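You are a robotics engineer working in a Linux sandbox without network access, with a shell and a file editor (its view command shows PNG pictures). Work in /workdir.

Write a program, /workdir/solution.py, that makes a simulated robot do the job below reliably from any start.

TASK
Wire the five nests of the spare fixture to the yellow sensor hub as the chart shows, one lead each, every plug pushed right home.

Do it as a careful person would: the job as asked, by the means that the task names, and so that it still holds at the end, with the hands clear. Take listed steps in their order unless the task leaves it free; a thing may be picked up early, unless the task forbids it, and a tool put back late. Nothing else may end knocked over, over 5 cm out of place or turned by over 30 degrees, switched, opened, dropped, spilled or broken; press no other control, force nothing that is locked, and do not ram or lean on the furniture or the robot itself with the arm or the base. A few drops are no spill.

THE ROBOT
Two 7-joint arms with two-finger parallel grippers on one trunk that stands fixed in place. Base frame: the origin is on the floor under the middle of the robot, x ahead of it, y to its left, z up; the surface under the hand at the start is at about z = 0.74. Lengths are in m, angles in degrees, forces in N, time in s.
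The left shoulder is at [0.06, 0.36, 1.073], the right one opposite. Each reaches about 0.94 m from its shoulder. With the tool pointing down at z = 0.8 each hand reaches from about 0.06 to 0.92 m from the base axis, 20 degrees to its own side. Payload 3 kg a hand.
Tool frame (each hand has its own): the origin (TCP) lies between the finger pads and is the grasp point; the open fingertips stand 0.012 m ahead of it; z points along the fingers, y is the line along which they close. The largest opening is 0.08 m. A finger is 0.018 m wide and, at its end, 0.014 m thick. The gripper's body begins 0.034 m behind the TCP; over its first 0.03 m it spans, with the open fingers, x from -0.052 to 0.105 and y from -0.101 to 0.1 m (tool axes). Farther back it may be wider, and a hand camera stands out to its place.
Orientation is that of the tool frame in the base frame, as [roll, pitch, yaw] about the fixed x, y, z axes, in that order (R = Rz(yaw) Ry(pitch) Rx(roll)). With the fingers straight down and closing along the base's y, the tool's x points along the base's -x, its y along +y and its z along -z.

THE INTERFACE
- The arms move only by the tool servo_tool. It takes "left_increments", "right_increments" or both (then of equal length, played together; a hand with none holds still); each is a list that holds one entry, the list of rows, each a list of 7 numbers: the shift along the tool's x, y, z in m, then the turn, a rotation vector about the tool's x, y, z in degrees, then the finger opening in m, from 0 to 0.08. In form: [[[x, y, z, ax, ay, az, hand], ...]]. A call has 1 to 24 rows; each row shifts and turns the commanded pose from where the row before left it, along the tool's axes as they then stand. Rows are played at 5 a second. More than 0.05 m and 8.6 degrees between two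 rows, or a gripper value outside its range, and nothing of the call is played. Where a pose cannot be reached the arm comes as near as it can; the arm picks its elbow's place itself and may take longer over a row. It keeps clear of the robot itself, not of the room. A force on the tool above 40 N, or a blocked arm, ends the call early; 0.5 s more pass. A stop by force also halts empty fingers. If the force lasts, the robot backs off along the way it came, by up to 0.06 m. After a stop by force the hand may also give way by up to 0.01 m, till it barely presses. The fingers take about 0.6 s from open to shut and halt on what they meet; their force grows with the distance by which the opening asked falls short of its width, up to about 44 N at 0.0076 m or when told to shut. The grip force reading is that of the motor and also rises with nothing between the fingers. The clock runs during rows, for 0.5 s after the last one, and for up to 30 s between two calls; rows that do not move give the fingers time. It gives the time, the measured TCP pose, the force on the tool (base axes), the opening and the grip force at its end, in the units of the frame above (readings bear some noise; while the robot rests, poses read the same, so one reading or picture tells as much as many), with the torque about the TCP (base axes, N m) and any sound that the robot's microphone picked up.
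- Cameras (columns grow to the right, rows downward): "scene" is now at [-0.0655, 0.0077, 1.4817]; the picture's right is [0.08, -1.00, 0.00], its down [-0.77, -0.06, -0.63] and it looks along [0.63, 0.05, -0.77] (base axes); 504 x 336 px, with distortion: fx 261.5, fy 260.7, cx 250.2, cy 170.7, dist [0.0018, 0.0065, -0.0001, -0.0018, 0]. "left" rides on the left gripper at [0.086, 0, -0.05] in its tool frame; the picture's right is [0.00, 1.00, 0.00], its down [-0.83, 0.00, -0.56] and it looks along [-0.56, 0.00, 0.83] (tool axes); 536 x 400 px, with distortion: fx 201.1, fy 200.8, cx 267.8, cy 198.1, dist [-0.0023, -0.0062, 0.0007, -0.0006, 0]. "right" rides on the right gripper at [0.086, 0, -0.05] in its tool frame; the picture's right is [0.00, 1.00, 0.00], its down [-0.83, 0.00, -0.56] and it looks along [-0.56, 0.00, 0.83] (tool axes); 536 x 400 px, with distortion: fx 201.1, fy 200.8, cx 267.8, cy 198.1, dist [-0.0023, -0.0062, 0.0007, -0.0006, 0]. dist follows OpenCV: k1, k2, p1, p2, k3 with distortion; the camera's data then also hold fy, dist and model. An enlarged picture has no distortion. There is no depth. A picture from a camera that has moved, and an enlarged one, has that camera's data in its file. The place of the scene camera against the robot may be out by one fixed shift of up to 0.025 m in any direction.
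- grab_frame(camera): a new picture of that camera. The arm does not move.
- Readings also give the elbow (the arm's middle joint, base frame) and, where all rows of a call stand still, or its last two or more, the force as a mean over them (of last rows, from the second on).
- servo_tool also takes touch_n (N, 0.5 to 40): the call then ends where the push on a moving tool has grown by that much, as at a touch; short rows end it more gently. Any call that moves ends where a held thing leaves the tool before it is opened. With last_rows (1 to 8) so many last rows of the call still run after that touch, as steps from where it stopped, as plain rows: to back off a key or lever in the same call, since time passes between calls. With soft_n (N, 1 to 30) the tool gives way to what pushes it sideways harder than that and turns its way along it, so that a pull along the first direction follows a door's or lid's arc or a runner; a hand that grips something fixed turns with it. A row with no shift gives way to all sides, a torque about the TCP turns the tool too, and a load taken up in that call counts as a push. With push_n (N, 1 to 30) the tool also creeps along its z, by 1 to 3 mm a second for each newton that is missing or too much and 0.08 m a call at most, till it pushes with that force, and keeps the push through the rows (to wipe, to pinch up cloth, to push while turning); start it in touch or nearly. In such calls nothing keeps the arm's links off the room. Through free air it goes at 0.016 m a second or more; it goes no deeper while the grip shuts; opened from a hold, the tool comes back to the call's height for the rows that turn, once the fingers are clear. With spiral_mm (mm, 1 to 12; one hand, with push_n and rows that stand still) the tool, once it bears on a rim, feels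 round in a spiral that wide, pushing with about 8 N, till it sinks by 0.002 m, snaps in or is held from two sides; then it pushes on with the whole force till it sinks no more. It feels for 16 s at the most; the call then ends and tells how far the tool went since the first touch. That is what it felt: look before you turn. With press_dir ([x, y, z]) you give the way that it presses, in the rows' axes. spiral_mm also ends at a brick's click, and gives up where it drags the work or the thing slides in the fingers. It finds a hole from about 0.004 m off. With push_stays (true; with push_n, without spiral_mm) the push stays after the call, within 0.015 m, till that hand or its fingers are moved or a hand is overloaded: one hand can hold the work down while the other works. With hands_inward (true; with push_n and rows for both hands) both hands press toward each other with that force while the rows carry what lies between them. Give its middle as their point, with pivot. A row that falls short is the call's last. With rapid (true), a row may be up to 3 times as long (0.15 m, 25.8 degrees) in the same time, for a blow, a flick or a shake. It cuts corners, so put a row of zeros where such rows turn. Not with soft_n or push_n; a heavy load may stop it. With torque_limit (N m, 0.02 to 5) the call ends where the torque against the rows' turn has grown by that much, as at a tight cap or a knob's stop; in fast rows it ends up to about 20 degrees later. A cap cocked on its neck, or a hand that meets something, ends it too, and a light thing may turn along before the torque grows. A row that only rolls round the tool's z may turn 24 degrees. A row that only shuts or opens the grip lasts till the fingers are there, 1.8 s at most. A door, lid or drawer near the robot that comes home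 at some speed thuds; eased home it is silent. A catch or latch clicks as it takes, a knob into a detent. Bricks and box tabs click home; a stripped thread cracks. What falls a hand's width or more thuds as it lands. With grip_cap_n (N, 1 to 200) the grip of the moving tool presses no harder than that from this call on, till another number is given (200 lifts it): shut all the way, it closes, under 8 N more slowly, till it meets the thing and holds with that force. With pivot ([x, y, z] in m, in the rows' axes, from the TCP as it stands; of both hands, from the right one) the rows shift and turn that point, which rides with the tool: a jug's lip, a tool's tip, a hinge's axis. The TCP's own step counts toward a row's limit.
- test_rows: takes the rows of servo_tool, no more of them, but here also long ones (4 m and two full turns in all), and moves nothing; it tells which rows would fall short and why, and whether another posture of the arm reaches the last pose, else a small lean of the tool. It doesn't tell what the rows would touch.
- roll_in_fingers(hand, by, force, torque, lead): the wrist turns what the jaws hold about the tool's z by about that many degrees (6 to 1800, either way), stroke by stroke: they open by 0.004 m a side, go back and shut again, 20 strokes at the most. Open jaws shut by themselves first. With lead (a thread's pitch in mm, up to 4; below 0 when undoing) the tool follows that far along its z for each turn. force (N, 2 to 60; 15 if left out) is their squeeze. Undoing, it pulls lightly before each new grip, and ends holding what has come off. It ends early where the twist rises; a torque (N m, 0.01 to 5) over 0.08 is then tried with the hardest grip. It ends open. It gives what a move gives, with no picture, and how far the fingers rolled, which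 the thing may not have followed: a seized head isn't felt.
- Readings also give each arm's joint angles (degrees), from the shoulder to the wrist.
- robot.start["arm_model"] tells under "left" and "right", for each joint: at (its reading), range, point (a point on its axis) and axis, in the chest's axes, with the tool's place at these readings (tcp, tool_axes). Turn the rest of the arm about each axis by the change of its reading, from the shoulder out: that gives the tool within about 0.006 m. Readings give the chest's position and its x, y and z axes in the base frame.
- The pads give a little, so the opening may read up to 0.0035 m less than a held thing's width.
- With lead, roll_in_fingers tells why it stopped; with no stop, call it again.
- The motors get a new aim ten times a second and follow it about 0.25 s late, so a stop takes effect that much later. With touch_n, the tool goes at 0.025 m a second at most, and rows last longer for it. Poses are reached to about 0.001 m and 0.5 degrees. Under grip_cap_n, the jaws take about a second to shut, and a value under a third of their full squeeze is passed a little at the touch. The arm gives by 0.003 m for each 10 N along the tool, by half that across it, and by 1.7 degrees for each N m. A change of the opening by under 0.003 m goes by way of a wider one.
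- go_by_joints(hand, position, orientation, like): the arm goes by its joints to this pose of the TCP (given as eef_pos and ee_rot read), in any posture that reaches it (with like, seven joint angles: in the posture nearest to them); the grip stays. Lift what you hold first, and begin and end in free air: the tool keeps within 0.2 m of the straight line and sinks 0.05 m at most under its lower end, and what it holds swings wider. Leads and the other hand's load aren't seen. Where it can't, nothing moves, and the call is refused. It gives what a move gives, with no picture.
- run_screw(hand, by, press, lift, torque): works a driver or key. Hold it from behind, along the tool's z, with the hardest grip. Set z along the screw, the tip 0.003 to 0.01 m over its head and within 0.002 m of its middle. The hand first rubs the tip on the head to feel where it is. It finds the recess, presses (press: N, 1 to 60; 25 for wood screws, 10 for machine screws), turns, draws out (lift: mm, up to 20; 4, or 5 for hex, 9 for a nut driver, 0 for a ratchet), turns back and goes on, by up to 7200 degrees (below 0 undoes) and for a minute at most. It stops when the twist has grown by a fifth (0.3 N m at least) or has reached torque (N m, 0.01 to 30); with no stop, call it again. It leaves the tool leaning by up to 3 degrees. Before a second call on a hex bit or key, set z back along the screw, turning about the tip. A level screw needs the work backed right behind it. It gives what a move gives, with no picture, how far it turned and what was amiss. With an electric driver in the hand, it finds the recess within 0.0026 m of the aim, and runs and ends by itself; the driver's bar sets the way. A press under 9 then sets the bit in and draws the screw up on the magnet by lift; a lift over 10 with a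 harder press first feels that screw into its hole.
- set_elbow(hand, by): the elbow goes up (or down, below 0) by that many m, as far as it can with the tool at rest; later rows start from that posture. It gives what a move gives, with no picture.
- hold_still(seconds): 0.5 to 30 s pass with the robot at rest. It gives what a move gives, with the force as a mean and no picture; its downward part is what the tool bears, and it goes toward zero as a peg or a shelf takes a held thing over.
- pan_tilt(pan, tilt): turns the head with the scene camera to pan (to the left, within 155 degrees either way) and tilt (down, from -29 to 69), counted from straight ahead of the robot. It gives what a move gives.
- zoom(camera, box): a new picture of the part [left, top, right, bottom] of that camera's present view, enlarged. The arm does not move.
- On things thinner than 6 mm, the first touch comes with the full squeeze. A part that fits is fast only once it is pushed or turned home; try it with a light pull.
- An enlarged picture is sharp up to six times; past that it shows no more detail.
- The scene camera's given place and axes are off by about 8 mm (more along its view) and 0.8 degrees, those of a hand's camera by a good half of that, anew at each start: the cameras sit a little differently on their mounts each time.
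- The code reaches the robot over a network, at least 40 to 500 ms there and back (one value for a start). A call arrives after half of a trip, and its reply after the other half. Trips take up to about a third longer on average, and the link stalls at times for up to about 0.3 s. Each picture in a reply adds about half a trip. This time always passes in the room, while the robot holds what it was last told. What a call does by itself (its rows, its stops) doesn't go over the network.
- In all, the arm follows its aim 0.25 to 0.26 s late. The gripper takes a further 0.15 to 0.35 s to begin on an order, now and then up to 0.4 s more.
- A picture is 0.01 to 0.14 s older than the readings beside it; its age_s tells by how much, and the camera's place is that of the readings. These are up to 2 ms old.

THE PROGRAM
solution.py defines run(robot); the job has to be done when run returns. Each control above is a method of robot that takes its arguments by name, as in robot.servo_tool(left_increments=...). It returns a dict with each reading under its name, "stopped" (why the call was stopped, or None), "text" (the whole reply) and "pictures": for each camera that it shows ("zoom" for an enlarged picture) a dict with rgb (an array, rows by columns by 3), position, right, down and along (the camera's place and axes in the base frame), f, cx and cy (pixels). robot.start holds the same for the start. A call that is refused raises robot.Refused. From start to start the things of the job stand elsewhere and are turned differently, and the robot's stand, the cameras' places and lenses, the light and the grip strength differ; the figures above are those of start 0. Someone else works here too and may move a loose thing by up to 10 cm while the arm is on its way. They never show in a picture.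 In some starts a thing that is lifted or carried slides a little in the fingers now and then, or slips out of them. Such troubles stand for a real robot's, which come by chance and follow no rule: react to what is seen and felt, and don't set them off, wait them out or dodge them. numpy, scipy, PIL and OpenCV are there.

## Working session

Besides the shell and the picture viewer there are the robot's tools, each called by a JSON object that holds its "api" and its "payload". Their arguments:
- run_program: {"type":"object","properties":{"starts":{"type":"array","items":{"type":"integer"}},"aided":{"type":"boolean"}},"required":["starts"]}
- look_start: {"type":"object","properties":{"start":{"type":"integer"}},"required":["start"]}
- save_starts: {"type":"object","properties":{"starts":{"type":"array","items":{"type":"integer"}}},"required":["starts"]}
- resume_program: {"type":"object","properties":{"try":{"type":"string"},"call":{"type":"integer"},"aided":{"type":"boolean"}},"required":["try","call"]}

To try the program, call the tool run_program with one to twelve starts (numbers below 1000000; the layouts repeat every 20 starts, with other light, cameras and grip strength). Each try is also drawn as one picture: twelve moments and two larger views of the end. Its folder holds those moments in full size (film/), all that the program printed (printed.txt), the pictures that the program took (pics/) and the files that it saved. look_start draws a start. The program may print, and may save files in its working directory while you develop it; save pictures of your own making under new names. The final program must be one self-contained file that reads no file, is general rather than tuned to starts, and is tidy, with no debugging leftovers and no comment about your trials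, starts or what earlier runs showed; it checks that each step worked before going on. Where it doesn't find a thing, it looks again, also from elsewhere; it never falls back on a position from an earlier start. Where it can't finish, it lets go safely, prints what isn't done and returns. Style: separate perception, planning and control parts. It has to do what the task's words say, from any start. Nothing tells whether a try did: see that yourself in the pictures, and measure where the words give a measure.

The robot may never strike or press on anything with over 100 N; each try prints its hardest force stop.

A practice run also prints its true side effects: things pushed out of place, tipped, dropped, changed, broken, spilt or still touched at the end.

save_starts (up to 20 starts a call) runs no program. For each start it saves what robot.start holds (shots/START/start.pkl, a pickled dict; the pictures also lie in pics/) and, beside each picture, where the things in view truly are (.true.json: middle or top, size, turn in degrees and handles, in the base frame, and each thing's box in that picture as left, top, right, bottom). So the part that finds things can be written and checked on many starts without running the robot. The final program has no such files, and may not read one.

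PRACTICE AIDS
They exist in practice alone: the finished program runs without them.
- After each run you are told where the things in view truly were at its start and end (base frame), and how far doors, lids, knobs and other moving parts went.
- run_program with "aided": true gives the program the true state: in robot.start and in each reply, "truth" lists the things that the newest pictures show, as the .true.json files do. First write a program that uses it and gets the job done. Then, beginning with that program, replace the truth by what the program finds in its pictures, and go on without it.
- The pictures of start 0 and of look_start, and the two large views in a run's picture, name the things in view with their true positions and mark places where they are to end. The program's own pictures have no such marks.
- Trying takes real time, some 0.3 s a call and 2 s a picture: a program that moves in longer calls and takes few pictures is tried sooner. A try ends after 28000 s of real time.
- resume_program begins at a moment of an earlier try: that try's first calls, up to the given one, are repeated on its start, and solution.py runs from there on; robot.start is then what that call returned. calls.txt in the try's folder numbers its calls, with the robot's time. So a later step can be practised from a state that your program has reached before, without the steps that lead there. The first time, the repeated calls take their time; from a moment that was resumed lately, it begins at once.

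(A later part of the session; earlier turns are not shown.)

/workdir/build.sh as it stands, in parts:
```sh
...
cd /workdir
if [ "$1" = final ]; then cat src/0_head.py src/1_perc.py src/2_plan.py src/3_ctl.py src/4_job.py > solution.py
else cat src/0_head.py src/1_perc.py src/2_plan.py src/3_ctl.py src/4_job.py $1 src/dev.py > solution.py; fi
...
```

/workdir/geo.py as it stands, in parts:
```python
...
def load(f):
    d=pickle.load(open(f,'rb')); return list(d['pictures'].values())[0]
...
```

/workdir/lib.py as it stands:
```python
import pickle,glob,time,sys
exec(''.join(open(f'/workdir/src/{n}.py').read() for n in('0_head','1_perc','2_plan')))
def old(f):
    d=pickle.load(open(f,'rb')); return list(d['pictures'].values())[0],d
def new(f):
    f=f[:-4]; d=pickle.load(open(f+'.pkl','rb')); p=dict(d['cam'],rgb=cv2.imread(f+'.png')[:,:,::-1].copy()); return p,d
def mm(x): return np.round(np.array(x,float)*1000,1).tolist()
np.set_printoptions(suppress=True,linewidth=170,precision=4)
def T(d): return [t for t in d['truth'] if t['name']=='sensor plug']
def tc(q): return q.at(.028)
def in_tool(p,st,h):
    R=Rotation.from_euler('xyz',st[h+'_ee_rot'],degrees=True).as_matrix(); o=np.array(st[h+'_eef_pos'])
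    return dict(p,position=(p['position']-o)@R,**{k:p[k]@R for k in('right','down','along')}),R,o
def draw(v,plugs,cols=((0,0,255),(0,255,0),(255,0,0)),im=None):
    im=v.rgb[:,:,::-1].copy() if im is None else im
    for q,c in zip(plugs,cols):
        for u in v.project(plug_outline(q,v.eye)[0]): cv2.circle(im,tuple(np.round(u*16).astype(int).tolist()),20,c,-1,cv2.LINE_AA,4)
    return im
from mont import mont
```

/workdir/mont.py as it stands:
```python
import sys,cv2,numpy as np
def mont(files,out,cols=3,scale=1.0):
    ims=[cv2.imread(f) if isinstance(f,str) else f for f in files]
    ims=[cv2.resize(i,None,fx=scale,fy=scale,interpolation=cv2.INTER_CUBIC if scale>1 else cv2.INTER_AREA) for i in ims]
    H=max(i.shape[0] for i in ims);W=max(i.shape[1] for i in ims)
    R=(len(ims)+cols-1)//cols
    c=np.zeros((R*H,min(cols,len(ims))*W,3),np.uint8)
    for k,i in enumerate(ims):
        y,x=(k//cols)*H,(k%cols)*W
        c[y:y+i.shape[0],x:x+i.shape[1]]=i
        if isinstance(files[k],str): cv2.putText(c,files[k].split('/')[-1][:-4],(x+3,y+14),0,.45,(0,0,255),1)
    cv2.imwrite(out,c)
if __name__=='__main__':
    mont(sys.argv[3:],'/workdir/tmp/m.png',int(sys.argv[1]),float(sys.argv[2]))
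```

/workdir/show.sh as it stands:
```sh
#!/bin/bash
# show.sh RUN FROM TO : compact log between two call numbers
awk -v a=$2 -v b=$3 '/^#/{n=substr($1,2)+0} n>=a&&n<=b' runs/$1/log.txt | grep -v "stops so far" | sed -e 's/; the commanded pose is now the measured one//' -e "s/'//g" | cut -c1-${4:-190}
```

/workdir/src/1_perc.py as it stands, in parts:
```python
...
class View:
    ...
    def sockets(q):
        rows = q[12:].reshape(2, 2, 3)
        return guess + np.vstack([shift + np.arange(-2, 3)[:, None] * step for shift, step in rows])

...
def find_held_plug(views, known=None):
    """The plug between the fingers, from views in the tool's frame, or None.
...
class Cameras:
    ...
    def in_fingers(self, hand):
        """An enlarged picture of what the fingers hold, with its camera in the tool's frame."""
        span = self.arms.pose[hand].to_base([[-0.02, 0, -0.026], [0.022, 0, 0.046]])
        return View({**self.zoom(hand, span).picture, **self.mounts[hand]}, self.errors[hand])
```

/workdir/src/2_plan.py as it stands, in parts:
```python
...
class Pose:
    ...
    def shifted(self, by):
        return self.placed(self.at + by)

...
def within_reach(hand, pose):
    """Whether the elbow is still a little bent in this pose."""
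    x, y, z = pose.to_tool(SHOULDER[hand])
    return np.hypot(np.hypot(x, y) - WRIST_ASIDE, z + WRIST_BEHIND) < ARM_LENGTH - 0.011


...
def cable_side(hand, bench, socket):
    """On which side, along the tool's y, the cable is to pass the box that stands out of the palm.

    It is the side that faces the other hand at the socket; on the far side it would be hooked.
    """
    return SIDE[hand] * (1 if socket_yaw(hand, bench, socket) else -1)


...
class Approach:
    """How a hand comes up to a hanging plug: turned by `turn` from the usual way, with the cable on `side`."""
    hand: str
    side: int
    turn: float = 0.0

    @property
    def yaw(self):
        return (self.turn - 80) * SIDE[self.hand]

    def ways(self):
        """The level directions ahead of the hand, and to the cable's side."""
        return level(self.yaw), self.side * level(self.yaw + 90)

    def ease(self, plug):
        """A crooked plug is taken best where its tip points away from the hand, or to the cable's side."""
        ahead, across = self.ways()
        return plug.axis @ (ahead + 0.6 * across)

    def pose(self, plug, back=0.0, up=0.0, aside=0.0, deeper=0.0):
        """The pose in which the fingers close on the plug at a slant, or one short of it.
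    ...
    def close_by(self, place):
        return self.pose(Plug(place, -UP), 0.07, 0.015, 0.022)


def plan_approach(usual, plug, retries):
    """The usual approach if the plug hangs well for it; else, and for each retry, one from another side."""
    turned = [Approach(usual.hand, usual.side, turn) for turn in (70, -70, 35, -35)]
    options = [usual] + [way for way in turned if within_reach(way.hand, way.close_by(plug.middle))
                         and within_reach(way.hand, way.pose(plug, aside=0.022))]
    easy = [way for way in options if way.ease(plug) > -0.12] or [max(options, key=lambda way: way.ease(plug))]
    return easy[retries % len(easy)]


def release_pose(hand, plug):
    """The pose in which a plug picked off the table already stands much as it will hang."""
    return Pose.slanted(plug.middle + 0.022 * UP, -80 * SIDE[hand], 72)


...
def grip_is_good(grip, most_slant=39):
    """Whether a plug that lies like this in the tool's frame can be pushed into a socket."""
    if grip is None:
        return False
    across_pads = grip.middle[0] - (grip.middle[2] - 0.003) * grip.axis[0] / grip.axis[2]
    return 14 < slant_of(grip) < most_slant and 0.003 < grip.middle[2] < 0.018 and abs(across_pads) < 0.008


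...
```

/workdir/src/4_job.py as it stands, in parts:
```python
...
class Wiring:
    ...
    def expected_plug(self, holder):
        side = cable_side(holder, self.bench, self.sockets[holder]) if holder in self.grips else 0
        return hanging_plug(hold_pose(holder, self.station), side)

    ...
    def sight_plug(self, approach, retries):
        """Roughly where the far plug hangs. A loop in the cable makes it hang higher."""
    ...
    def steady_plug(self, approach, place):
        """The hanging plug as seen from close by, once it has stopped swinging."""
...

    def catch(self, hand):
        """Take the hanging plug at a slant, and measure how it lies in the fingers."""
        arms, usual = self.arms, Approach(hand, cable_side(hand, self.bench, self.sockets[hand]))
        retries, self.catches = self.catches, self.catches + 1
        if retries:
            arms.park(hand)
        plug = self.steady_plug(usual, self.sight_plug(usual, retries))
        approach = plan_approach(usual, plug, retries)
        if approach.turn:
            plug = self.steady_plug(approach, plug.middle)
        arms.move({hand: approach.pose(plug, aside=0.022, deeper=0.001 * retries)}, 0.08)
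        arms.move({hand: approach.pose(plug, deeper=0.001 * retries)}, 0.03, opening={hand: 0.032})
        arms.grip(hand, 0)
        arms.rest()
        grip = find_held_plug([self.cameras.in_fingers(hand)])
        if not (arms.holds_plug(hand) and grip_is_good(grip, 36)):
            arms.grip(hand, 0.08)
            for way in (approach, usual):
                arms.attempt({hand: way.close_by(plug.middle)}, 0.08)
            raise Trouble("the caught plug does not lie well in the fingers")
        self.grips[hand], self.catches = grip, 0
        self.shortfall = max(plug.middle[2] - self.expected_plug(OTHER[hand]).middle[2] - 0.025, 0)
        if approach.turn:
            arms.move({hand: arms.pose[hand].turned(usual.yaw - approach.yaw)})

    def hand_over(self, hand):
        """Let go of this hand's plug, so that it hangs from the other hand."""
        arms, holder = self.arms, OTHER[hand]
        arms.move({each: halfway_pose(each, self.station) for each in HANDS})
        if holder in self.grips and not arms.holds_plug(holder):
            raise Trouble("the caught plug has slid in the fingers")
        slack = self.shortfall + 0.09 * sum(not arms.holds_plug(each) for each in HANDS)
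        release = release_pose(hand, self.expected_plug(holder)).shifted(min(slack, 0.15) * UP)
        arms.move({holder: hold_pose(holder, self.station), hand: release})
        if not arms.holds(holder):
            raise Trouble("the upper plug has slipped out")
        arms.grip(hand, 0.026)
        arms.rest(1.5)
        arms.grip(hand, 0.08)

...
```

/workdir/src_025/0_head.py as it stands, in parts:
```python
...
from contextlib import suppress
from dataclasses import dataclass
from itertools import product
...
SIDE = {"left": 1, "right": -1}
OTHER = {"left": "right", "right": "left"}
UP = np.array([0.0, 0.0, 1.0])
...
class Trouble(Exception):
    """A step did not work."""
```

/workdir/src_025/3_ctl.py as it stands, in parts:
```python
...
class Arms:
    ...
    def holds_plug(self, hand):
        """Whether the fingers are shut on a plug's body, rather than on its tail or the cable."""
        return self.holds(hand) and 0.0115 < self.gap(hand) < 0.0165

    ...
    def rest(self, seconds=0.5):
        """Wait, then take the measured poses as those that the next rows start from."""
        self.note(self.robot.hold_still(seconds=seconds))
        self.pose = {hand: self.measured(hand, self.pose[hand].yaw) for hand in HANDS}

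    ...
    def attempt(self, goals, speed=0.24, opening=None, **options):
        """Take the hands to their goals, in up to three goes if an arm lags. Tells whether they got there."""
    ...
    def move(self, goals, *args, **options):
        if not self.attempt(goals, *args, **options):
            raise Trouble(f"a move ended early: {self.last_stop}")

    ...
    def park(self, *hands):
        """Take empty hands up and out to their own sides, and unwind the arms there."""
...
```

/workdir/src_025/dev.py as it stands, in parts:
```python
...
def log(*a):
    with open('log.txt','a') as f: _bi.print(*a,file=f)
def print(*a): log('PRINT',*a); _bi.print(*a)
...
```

View /workdir/tmp/m.png

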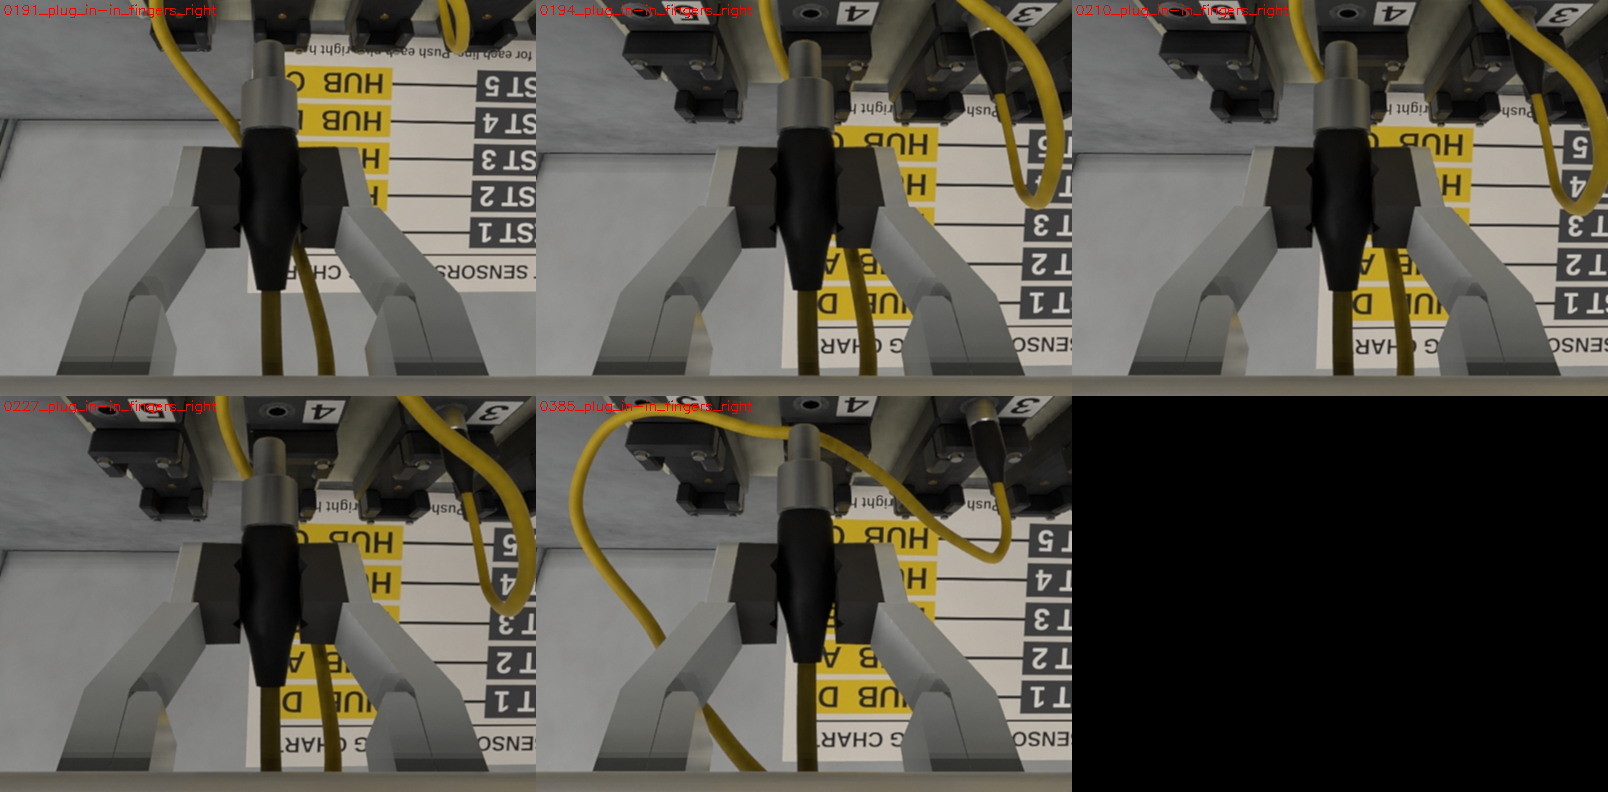

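```bash
cd /workdir && cat > t22.py <<'EOF'
import glob,re,sys
n=0
for lg in sorted(glob.glob('runs/02[3-9]_*/log.txt')):
    L=open(lg).read().split('\n')
    for i,l in enumerate(L):
        if 'spiral_mm' in l:
            n+=1
            blk=[]
            for m in L[i+1:]:
                if m.startswith('#') and 'push_home' not in m: break
                blk.append(m)
            ok='withdraw' in m
            if not ok or 'spiral_mm\': 4' not in l:
                pre=[x for x in L[i-5:i] if x.startswith('#')][-1]
                print(lg[5:-8],l.split()[0],'OK' if ok else 'fail',re.search(r'spiral_mm.: (\d)',l)[1],re.search(r'[LR]\d+ \[.*?\] F\S+',l)[0],'pre',re.search(r'\[.*?\] F\S+',pre)[0],[x.split('touch: ')[1] for x in blk if 'went' in x],'snap' if any('snap' in x for x in blk) else '',[re.search(r'\[.*?\] F\S+',x)[0] for x in blk if 'push_n\': 30' in x])
print(n)
EOF
python3 t22.py
```

```text
023_start69 #668 fail 4 L8 [482,-130,808] F[0,0,2] pre [484,-131,820] F[-1,0,1] ['[-0.0015, 0.0002, -0.0056]'] snap ['[484,-130,804] F[-5,10,29]']
023_start69 #685 fail 6 L8 [484,-129,808] F[-1,0,1] pre [483,-129,818] F[0,1,0] ['[0.0006, 0.0008, -0.0018]']  ['[483,-131,807] F[-4,9,29]']
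023_start69 #701 fail 8 L8 [480,-130,807] F[-5,0,11] pre [483,-131,818] F[1,0,0] ['[-0.0034, 0.001, -0.0027]']  ['[482,-130,806] F[-11,8,30]']
023_start69 #1066 fail 4 L8 [567,-139,809] F[0,-1,0] pre [565,-140,819] F[-1,0,1] ['[0.0021, 0.001, -0.0074]'] snap ['[567,-140,805] F[-5,9,29]']
023_start69 #1083 OK 6 L8 [565,-140,805] F[-1,1,0] pre [564,-140,819] F[0,0,0] ['[-0.0003, -0.0002, -0.0081]'] snap []
025_start102 #914 fail 4 R8 [615,-176,805] F[0,2,1] pre [616,-177,814] F[0,-1,-1] ['[-0.0011, 0.0012, -0.0059]']  ['[616,-176,802] F[-8,1,24]']
025_start113 #355 fail 4 R8 [621,-183,807] F[0,1,10] pre [620,-182,819] F[1,0,0] ['[0.001, -0.0001, -0.0057]']  ['[620,-182,806] F[-6,-4,30]']
025_start113 #371 OK 6 R8 [621,-183,803] F[0,-1,1] pre [620,-184,818] F[0,0,0] ['[0.0005, -0.0001, -0.0064]'] snap []
025_start86 #484 fail 4 L8 [516,197,815] F[-2,-5,10] pre [516,197,819] F[0,1,0] ['[-0.0011, 0.0003, -0.0005]']  []
025_start86 #497 OK 6 L8 [521,195,803] F[-1,0,2] pre [520,197,819] F[0,0,0] ['[0.0001, -0.0017, -0.006]'] snap []
026_start115 #200 fail 4 R8 [432,-238,808] F[0,0,2] pre [432,-238,820] F[1,0,0] ['[-0.0004, 0.0004, -0.0108]']  ['[432,-238,806] F[-4,-3,28]']
026_start115 #217 fail 6 R8 [432,-239,807] F[0,-1,10] pre [432,-238,819] F[1,0,1] ['[-0.0003, -0.001, -0.0123]']  ['[432,-238,806] F[-2,-6,33]']
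026_start115 #233 fail 8 R8 [432,-238,808] F[0,0,2] pre [432,-237,819] F[2,0,3] ['[-0.0001, -0.0006, -0.0114]']  ['[432,-238,806] F[-2,-3,28]']
383
```

```bash
cd /workdir && python3 - <<'EOF'
p=open('src/2_plan.py').read()
old=p[p.index('def plan_approach('):p.index('def release_pose(')]
new='''def plan_approach(usual, plug, retries):
    """The usual approach if the plug hangs well for it; else, and for each retry, one from another side.

    In all of them the forearm leads away from the cable.
    """
    turned = [replace(usual, turn=turn) for turn in (70, 0, 100)]
    options = [usual] + [way for way in turned if within_reach(way.hand, way.close_by(plug.middle))
                         and within_reach(way.hand, way.pose(plug, aside=0.022))]
    easy = [way for way in options if way.ease(plug) > -0.12] or [max(options, key=lambda way: way.ease(plug))]
    return easy[retries % len(easy)]


'''
p=p.replace(old,new)
p=p.replace('''    """How a hand comes up to a hanging plug: turned by `turn` from the usual way, with the cable on `side`."""
    hand: str
    side: int
    turn: float = 0.0
''','''    """How a hand comes up to a hanging plug. With no `turn` it comes from its own side, with more from the robot."""
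    hand: str
    side: int
    turn: float
''')
open('src/2_plan.py','w').write(p)
p=open('src/0_head.py').read()
p=p.replace("from dataclasses import dataclass","from dataclasses import dataclass, replace")
open('src/0_head.py','w').write(p)
p=open('src/4_job.py').read()
old=p[p.index('    def catch('):p.index('    def hand_over(')]
new='''    def catch(self, hand):
        """Take the hanging plug at a slant, and measure how it lies in the fingers."""
        arms, side = self.arms, cable_side(hand, self.bench, self.sockets[hand])
        sideways, usual = Approach(hand, side, 0), Approach(hand, side, 30)
        retries, self.catches = self.catches, self.catches + 1
        if retries:
            arms.park(hand)
        plug = self.steady_plug(usual, self.sight_plug(sideways, retries))
        approach = plan_approach(usual, plug, retries)
        if approach != usual:
            plug = self.steady_plug(approach, plug.middle)
        arms.move({hand: approach.pose(plug, aside=0.022, deeper=0.001 * retries)}, 0.08)
        arms.move({hand: approach.pose(plug, deeper=0.001 * retries)}, 0.03, opening={hand: 0.032})
        arms.grip(hand, 0)
        arms.rest()
        grip = find_held_plug([self.cameras.in_fingers(hand)])
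        if not (arms.holds_plug(hand) and grip_is_good(grip, 36)):
            arms.grip(hand, 0.08)
            for way in (approach, usual):
                arms.attempt({hand: way.close_by(plug.middle)}, 0.08)
            raise Trouble("the caught plug does not lie well in the fingers")
        self.grips[hand], self.catches = grip, 0
        self.shortfall = max(plug.middle[2] - self.expected_plug(OTHER[hand]).middle[2] - 0.025, 0)
        arms.move({hand: arms.pose[hand].turned(sideways.yaw - approach.yaw).shifted(0.015 * UP)})

'''
p=p.replace(old,new)
open('src/4_job.py','w').write(p)
EOF
cat > src/x4.py <<'EOF'

_plan_approach=plan_approach; _k=[0]
def plan_approach(usual,plug,retries):
    _k[0]+=1
    a=_plan_approach(usual,plug,retries+(3 if _k[0] in(2,5) and not retries else 0))
    log(' TURN',usual.hand,'near' if plug.middle[1]*SIDE[usual.hand]>0 else 'far','side',usual.side*SIDE[usual.hand],a.turn,round(usual.ease(plug),2),round(a.ease(plug),2))
    return a
EOF
./build.sh src/x4.py; python3 mont.py 3 1 $(ls runs/026_start118/p/{0090,0095,0097,0132,0135,0137,0141,0383,0386}*png); grep -E "HANG|PRINT" runs/026_start118/log.txt | sed -n '74,92p' | cut -c1-120
```

```text
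 HANG 0383 None [([0.517, 0.382, 1.043], 15)]
 HANG 0386 None []
 HANG 0389 None []
 HANG 0392 [520.0, 298.3, 1130.9] err[58.8, -122.8, 13.0] ax[-0.15, -0.12] exp[483.5, 243.8, 1145.5] 
 HANG 0395 None []
 HANG 0398 None []
PRINT nest 2 to hub A: no plug hangs at the station
 HANG 0405 None []
 HANG 0408 [495.7, 224.6, 1006.5] err[-4.8, 1.5, -3.4] ax[-0.5, -0.14] exp[483.5, 243.8, 1055.5] 
 HANG 0411 None [([0.544, 0.281, 1.003], 21)]
 HANG 0413 None [([0.54, 0.28, 1.003], 21)]
 HANG 0415 None [([0.54, 0.28, 1.003], 21)]
 HANG 0417 None [([0.54, 0.28, 1.003], 21)]
PRINT nest 2 to hub A: from close by, no plug is seen to hang still
 HANG 0422 [543.4, 279.6, 1001.5] err[5.1, -6.5, -2.4] ax[-0.28, -0.16] exp[483.5, 243.8, 1055.5] 
 HANG 0425 [539.3, 285.0, 1003.9] err[1.0, -1.1, -0.0] ax[-0.33, -0.1] 
 HANG 0427 [539.2, 287.3, 1003.5] err[0.9, 1.3, -0.4] ax[-0.33, 0.01] 
 HANG 0429 [539.2, 287.4, 1003.5] err[0.9, 1.4, -0.4] ax[-0.33, 0.01] 
 HANG 0432 [542.8, 260.3, 998.8] err[-2.5, -5.6, -1.2] ax[-0.29, 0.06] 
```

View /workdir/tmp/m.png

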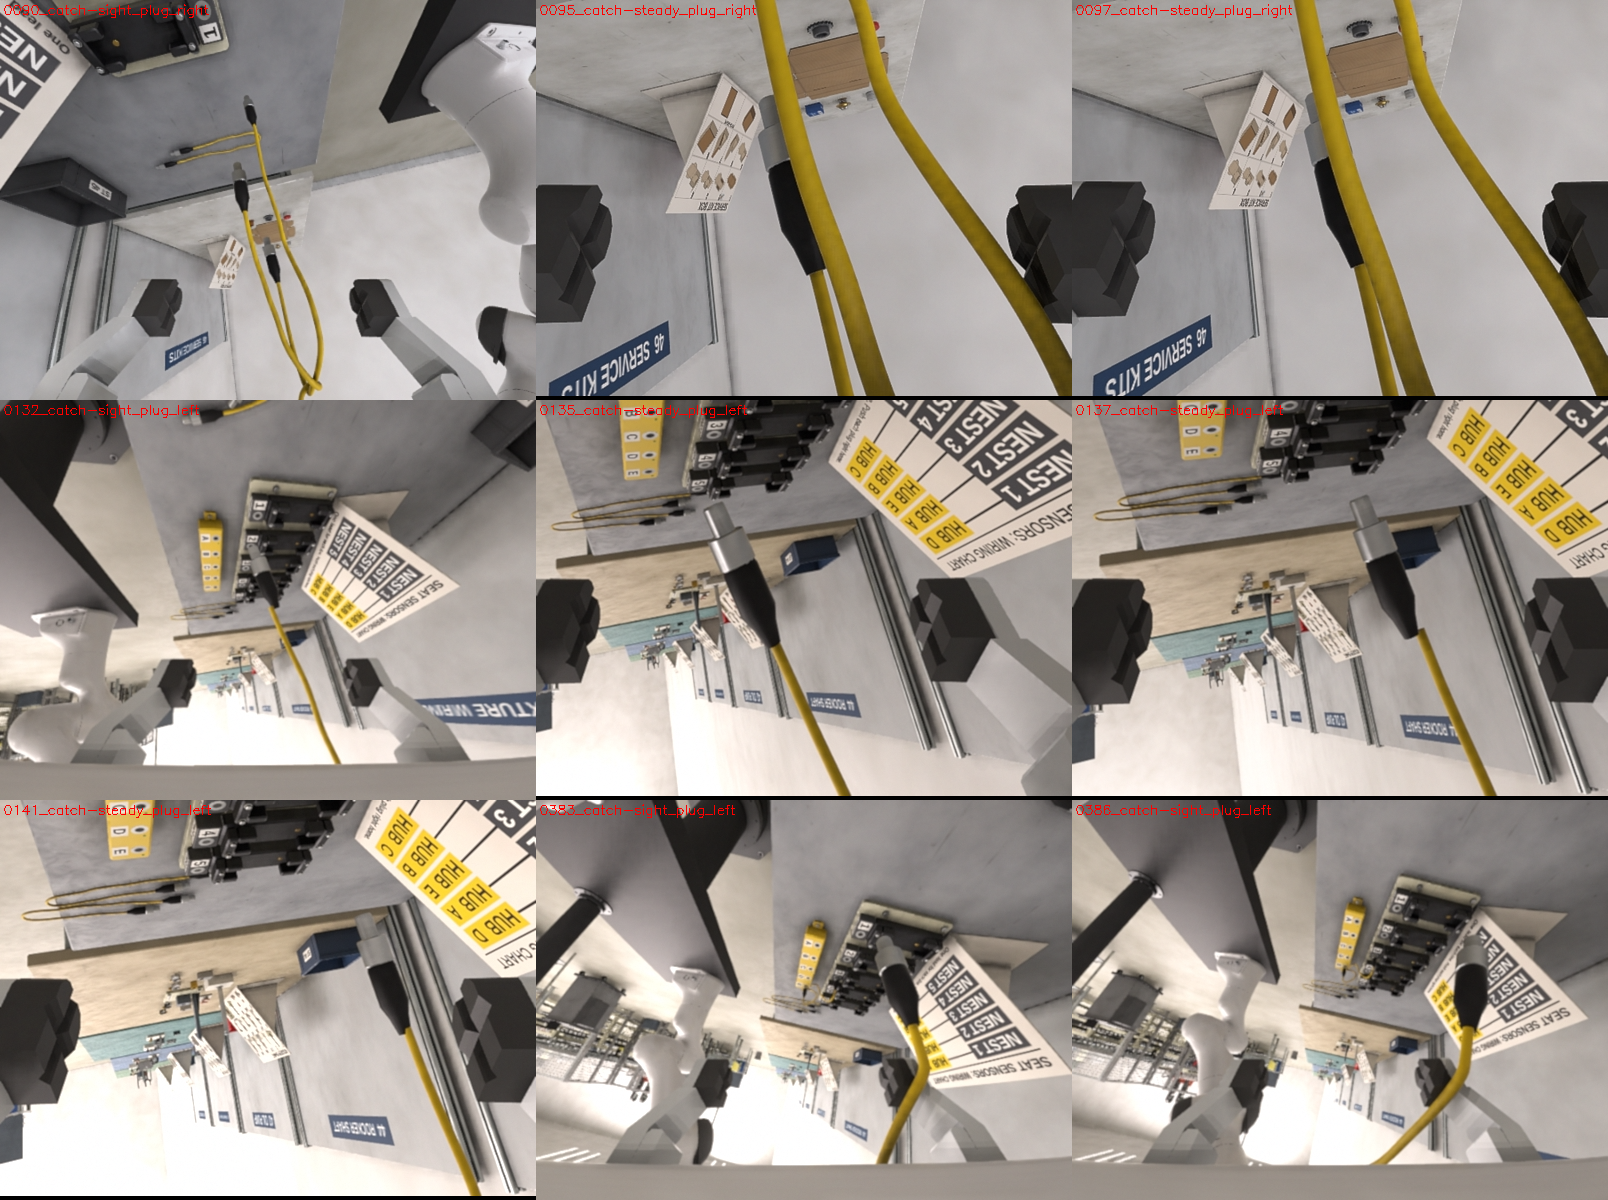

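```bash
cd /workdir && ls runs/026_start118/film; ./show.sh 026_start118 20 68 150 | grep -vE "survey|HANG"; python3 - <<'EOF'
from lib import *
for f in sorted(glob.glob('runs/026_start118/p/0[0-3]*pkl'))[10::4]:
    d=pickle.load(open(f,'rb'))
    print(f.split('/')[-1][:20],[[int(x) for x in mm(t['centre'])] for t in T(d) if t['centre'][1]>0 and abs(t['centre'][0]-.76)>.04])
EOF
```

```text
00_0s.png
01_32s.png
02_82s.png
03_131s.png
04_189s.png
05_296s.png
06_409s.png
07_634s.png
08_743s.png
09_873s.png
10_1077s.png
11_1232s.png
 CAL ([[568.6, -40.3, 774.0], [483.5, -30.3, 773.9]], {left: ([-1.0, 0.2, -6.9], [0.25, -0.28, -0.07]), right: ([1.4, -5.5, 6.5], [0.3, -0.01, 0.14])}
 CHART 0034 [(0, 3), (1, 0), (2, 4), (3, 1), (4, 2)]
 BENCH [[748.8, 190.2, 740.0], [833.6, -230.4, 740.0]] [-26.3, -8.9, 6.8]
#36 t69.7 pick/park/glide  L2 [450,501,1100] F[0,0,0] g80.3 J[1,-26,-19,139,-9,65,-101] R2 [450,-500,1101] F[0,0,-1] g80.2 J[6,-27,-23,139,-11,66,-100
 LYING 0038 6 of 6 [[781, 431] h0 err[-5.8, -10.0, -0.2], [723, 396] h1 err[-3.5, -9.8, -0.1], [567, 337] h-19 err[3.3, -7.1, -0.1], [500, 325] h-19 e
 LYING 0038 4 of 4 [[569, -409] h-1 err[8.1, 6.9, -0.1], [553, -348] h11 err[8.7, 5.3, -0.1], [510, -444] h-1 err[10.4, 6.4, -0.1], [603, -301] h11 er
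#39 t76.0 pick/take_plug/glide  L16 [502,380,1061] F[-1,1,0] g80.3 J[19,-18,-20,138,-8,58,-148]
#40 t79.8 pick/take_plug/glide  L16 [555,260,1020] F[0,-1,0] g80.3 J[32,-4,-20,130,-1,53,-201]
#41 t82.0 pick/take_plug/glide  L8 [555,261,850] F[0,0,0] g80.3 J[28,15,-16,136,8,28,-208]
 LYING 0043 1 of 1 [[555, 260] h-35 err[-0.4, 0.3, -0.3]]
#44 t84.9 pick/take_plug/close_on_table/glide  L2 [550,265,813] F[0,-2,0] g28.1 J[18,20,-6,137,6,23,-209]
#45 t86.3 pick/take_plug/close_on_table/glide  L4 [549,265,775] F[0,0,0] g28.1 J[8,25,1,135,-3,18,-202]
#47 t90.3 pick/take_plug/close_on_table/glide {touch_n: 3} L12 [551,265,758] F[0,1,-1] g28.1 J[0,29,8,134,-14,17,-194]
#49 t94.2 pick/take_plug/close_on_table/glide {touch_n: 3} L11 [549,264,752] F[-1,-1,0] g28.1 J[0,30,7,134,-14,16,-193]
#50 t95.8 pick/take_plug/close_on_table/grip  L3 [549,264,752] F[0,0,2] g14.1 J[0,30,8,134,-14,16,-194]
#52 t101.9 pick/lift/glide {touch_n: 5} L11 [549,264,853] F[0,0,0] g14.0 J[-4,14,15,137,-8,28,-198]
#53 t112.0 pick/lift/glide {touch_n: 5} L22 [549,264,1066] F[0,0,-1] g14.0 J[-4,-14,15,138,2,42,-205]
#54 t122.1 pick/lift/glide {touch_n: 5} L22 [548,265,1280] F[0,0,-2] g14.0 J[-3,-25,12,121,1,59,-206]
#56 t124.2 hold_up/park/glide  R2 [450,-500,1100] F[0,1,0] g80.2 J[6,-27,-23,139,-11,65,-100]
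#57 t127.6 hold_up/glide  L14 [557,235,1439] F[0,-1,-1] g14.0 J[74,-49,-44,122,-8,29,-206]
#58 t130.9 catch/sight_plug/glide  R14 [500,-189,1062] F[1,0,0] g80.2 J[25,-12,-8,135,16,57,-76]
#59 t134.3 catch/sight_plug/glide  R14 [550,122,1025] F[1,0,1] g80.2 J[35,20,4,102,36,47,-63]
#62 t137.2 catch/steady_plug/glide  R2 [573,134,1032] F[0,-1,0] g80.2 J[35,24,4,95,34,50,-61]
 TURN right far side -1 70 -0.05 -0.04
0034_g-survey-study_ [[565, 344, 747], [497, 332, 748], [557, 260, 747], [482, 270, 747]]
0061_catch-sight_plu [[533, 233, 872], [564, 290, 1072], [562, 229, 1446], [563, 208, 1005]]
0071_catch-steady_pl [[533, 233, 872], [564, 290, 1072], [562, 229, 1446], [563, 208, 1005]]
0090_catch-sight_plu [[539, 233, 866], [555, 289, 1067], [562, 229, 1446], [566, 208, 1002]]
0099_catch-steady_pl [[543, 245, 862], [575, 298, 1069], [562, 229, 1446], [564, 216, 1000]]
0113_catch-steady_pl [[539, 237, 864], [562, 289, 1067], [562, 229, 1446], [560, 205, 1000]]
0132_catch-sight_plu [[465, 289, 748], [519, 330, 748], [496, 291, 1020], [569, 307, 1437]]
0141_catch-steady_pl [[465, 289, 748], [519, 330, 748], [568, 225, 1020], [569, 306, 1437]]
0156_catch-steady_pl [[465, 289, 748], [519, 330, 748], [537, 263, 1017], [569, 306, 1436]]
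0165_catch-steady_pl [[465, 289, 748], [519, 330, 748], [537, 263, 1017], [569, 306, 1437]]
0183_catch-steady_pl [[465, 289, 748], [519, 330, 748], [537, 259, 1016], [569, 306, 1437]]
0192_catch-steady_pl [[465, 289, 748], [519, 330, 748], [533, 266, 1016], [569, 306, 1437]]
0209_catch-sight_plu [[465, 289, 748], [519, 330, 748], [536, 261, 1016], [569, 306, 1437]]
0219_catch-steady_pl [[465, 289, 748], [519, 330, 748], [536, 261, 1016], [569, 306, 1437]]
0231_catch-in_finger [[465, 289, 748], [519, 330, 748], [534, 262, 1016], [569, 306, 1437]]
0244_catch-steady_pl [[465, 289, 748], [519, 330, 748], [509, 257, 1018], [569, 306, 1437]]
0252_catch-steady_pl [[465, 289, 748], [519, 330, 748], [535, 259, 1016], [569, 306, 1437]]
0261_catch-steady_pl [[465, 289, 748], [519, 330, 748], [535, 259, 1016], [569, 306, 1437]]
0302_plug_in-in_fing [[465, 289, 748], [519, 330, 748]]
0333_pick-take_plug_ [[465, 289, 748], [519, 330, 748]]
0360_catch-steady_pl [[565, 230, 1446], [558, 227, 980]]
0372_catch-in_finger [[565, 230, 1446], [560, 228, 980]]
0392_catch-sight_plu [[461, 421, 1117], [567, 306, 1441]]
```

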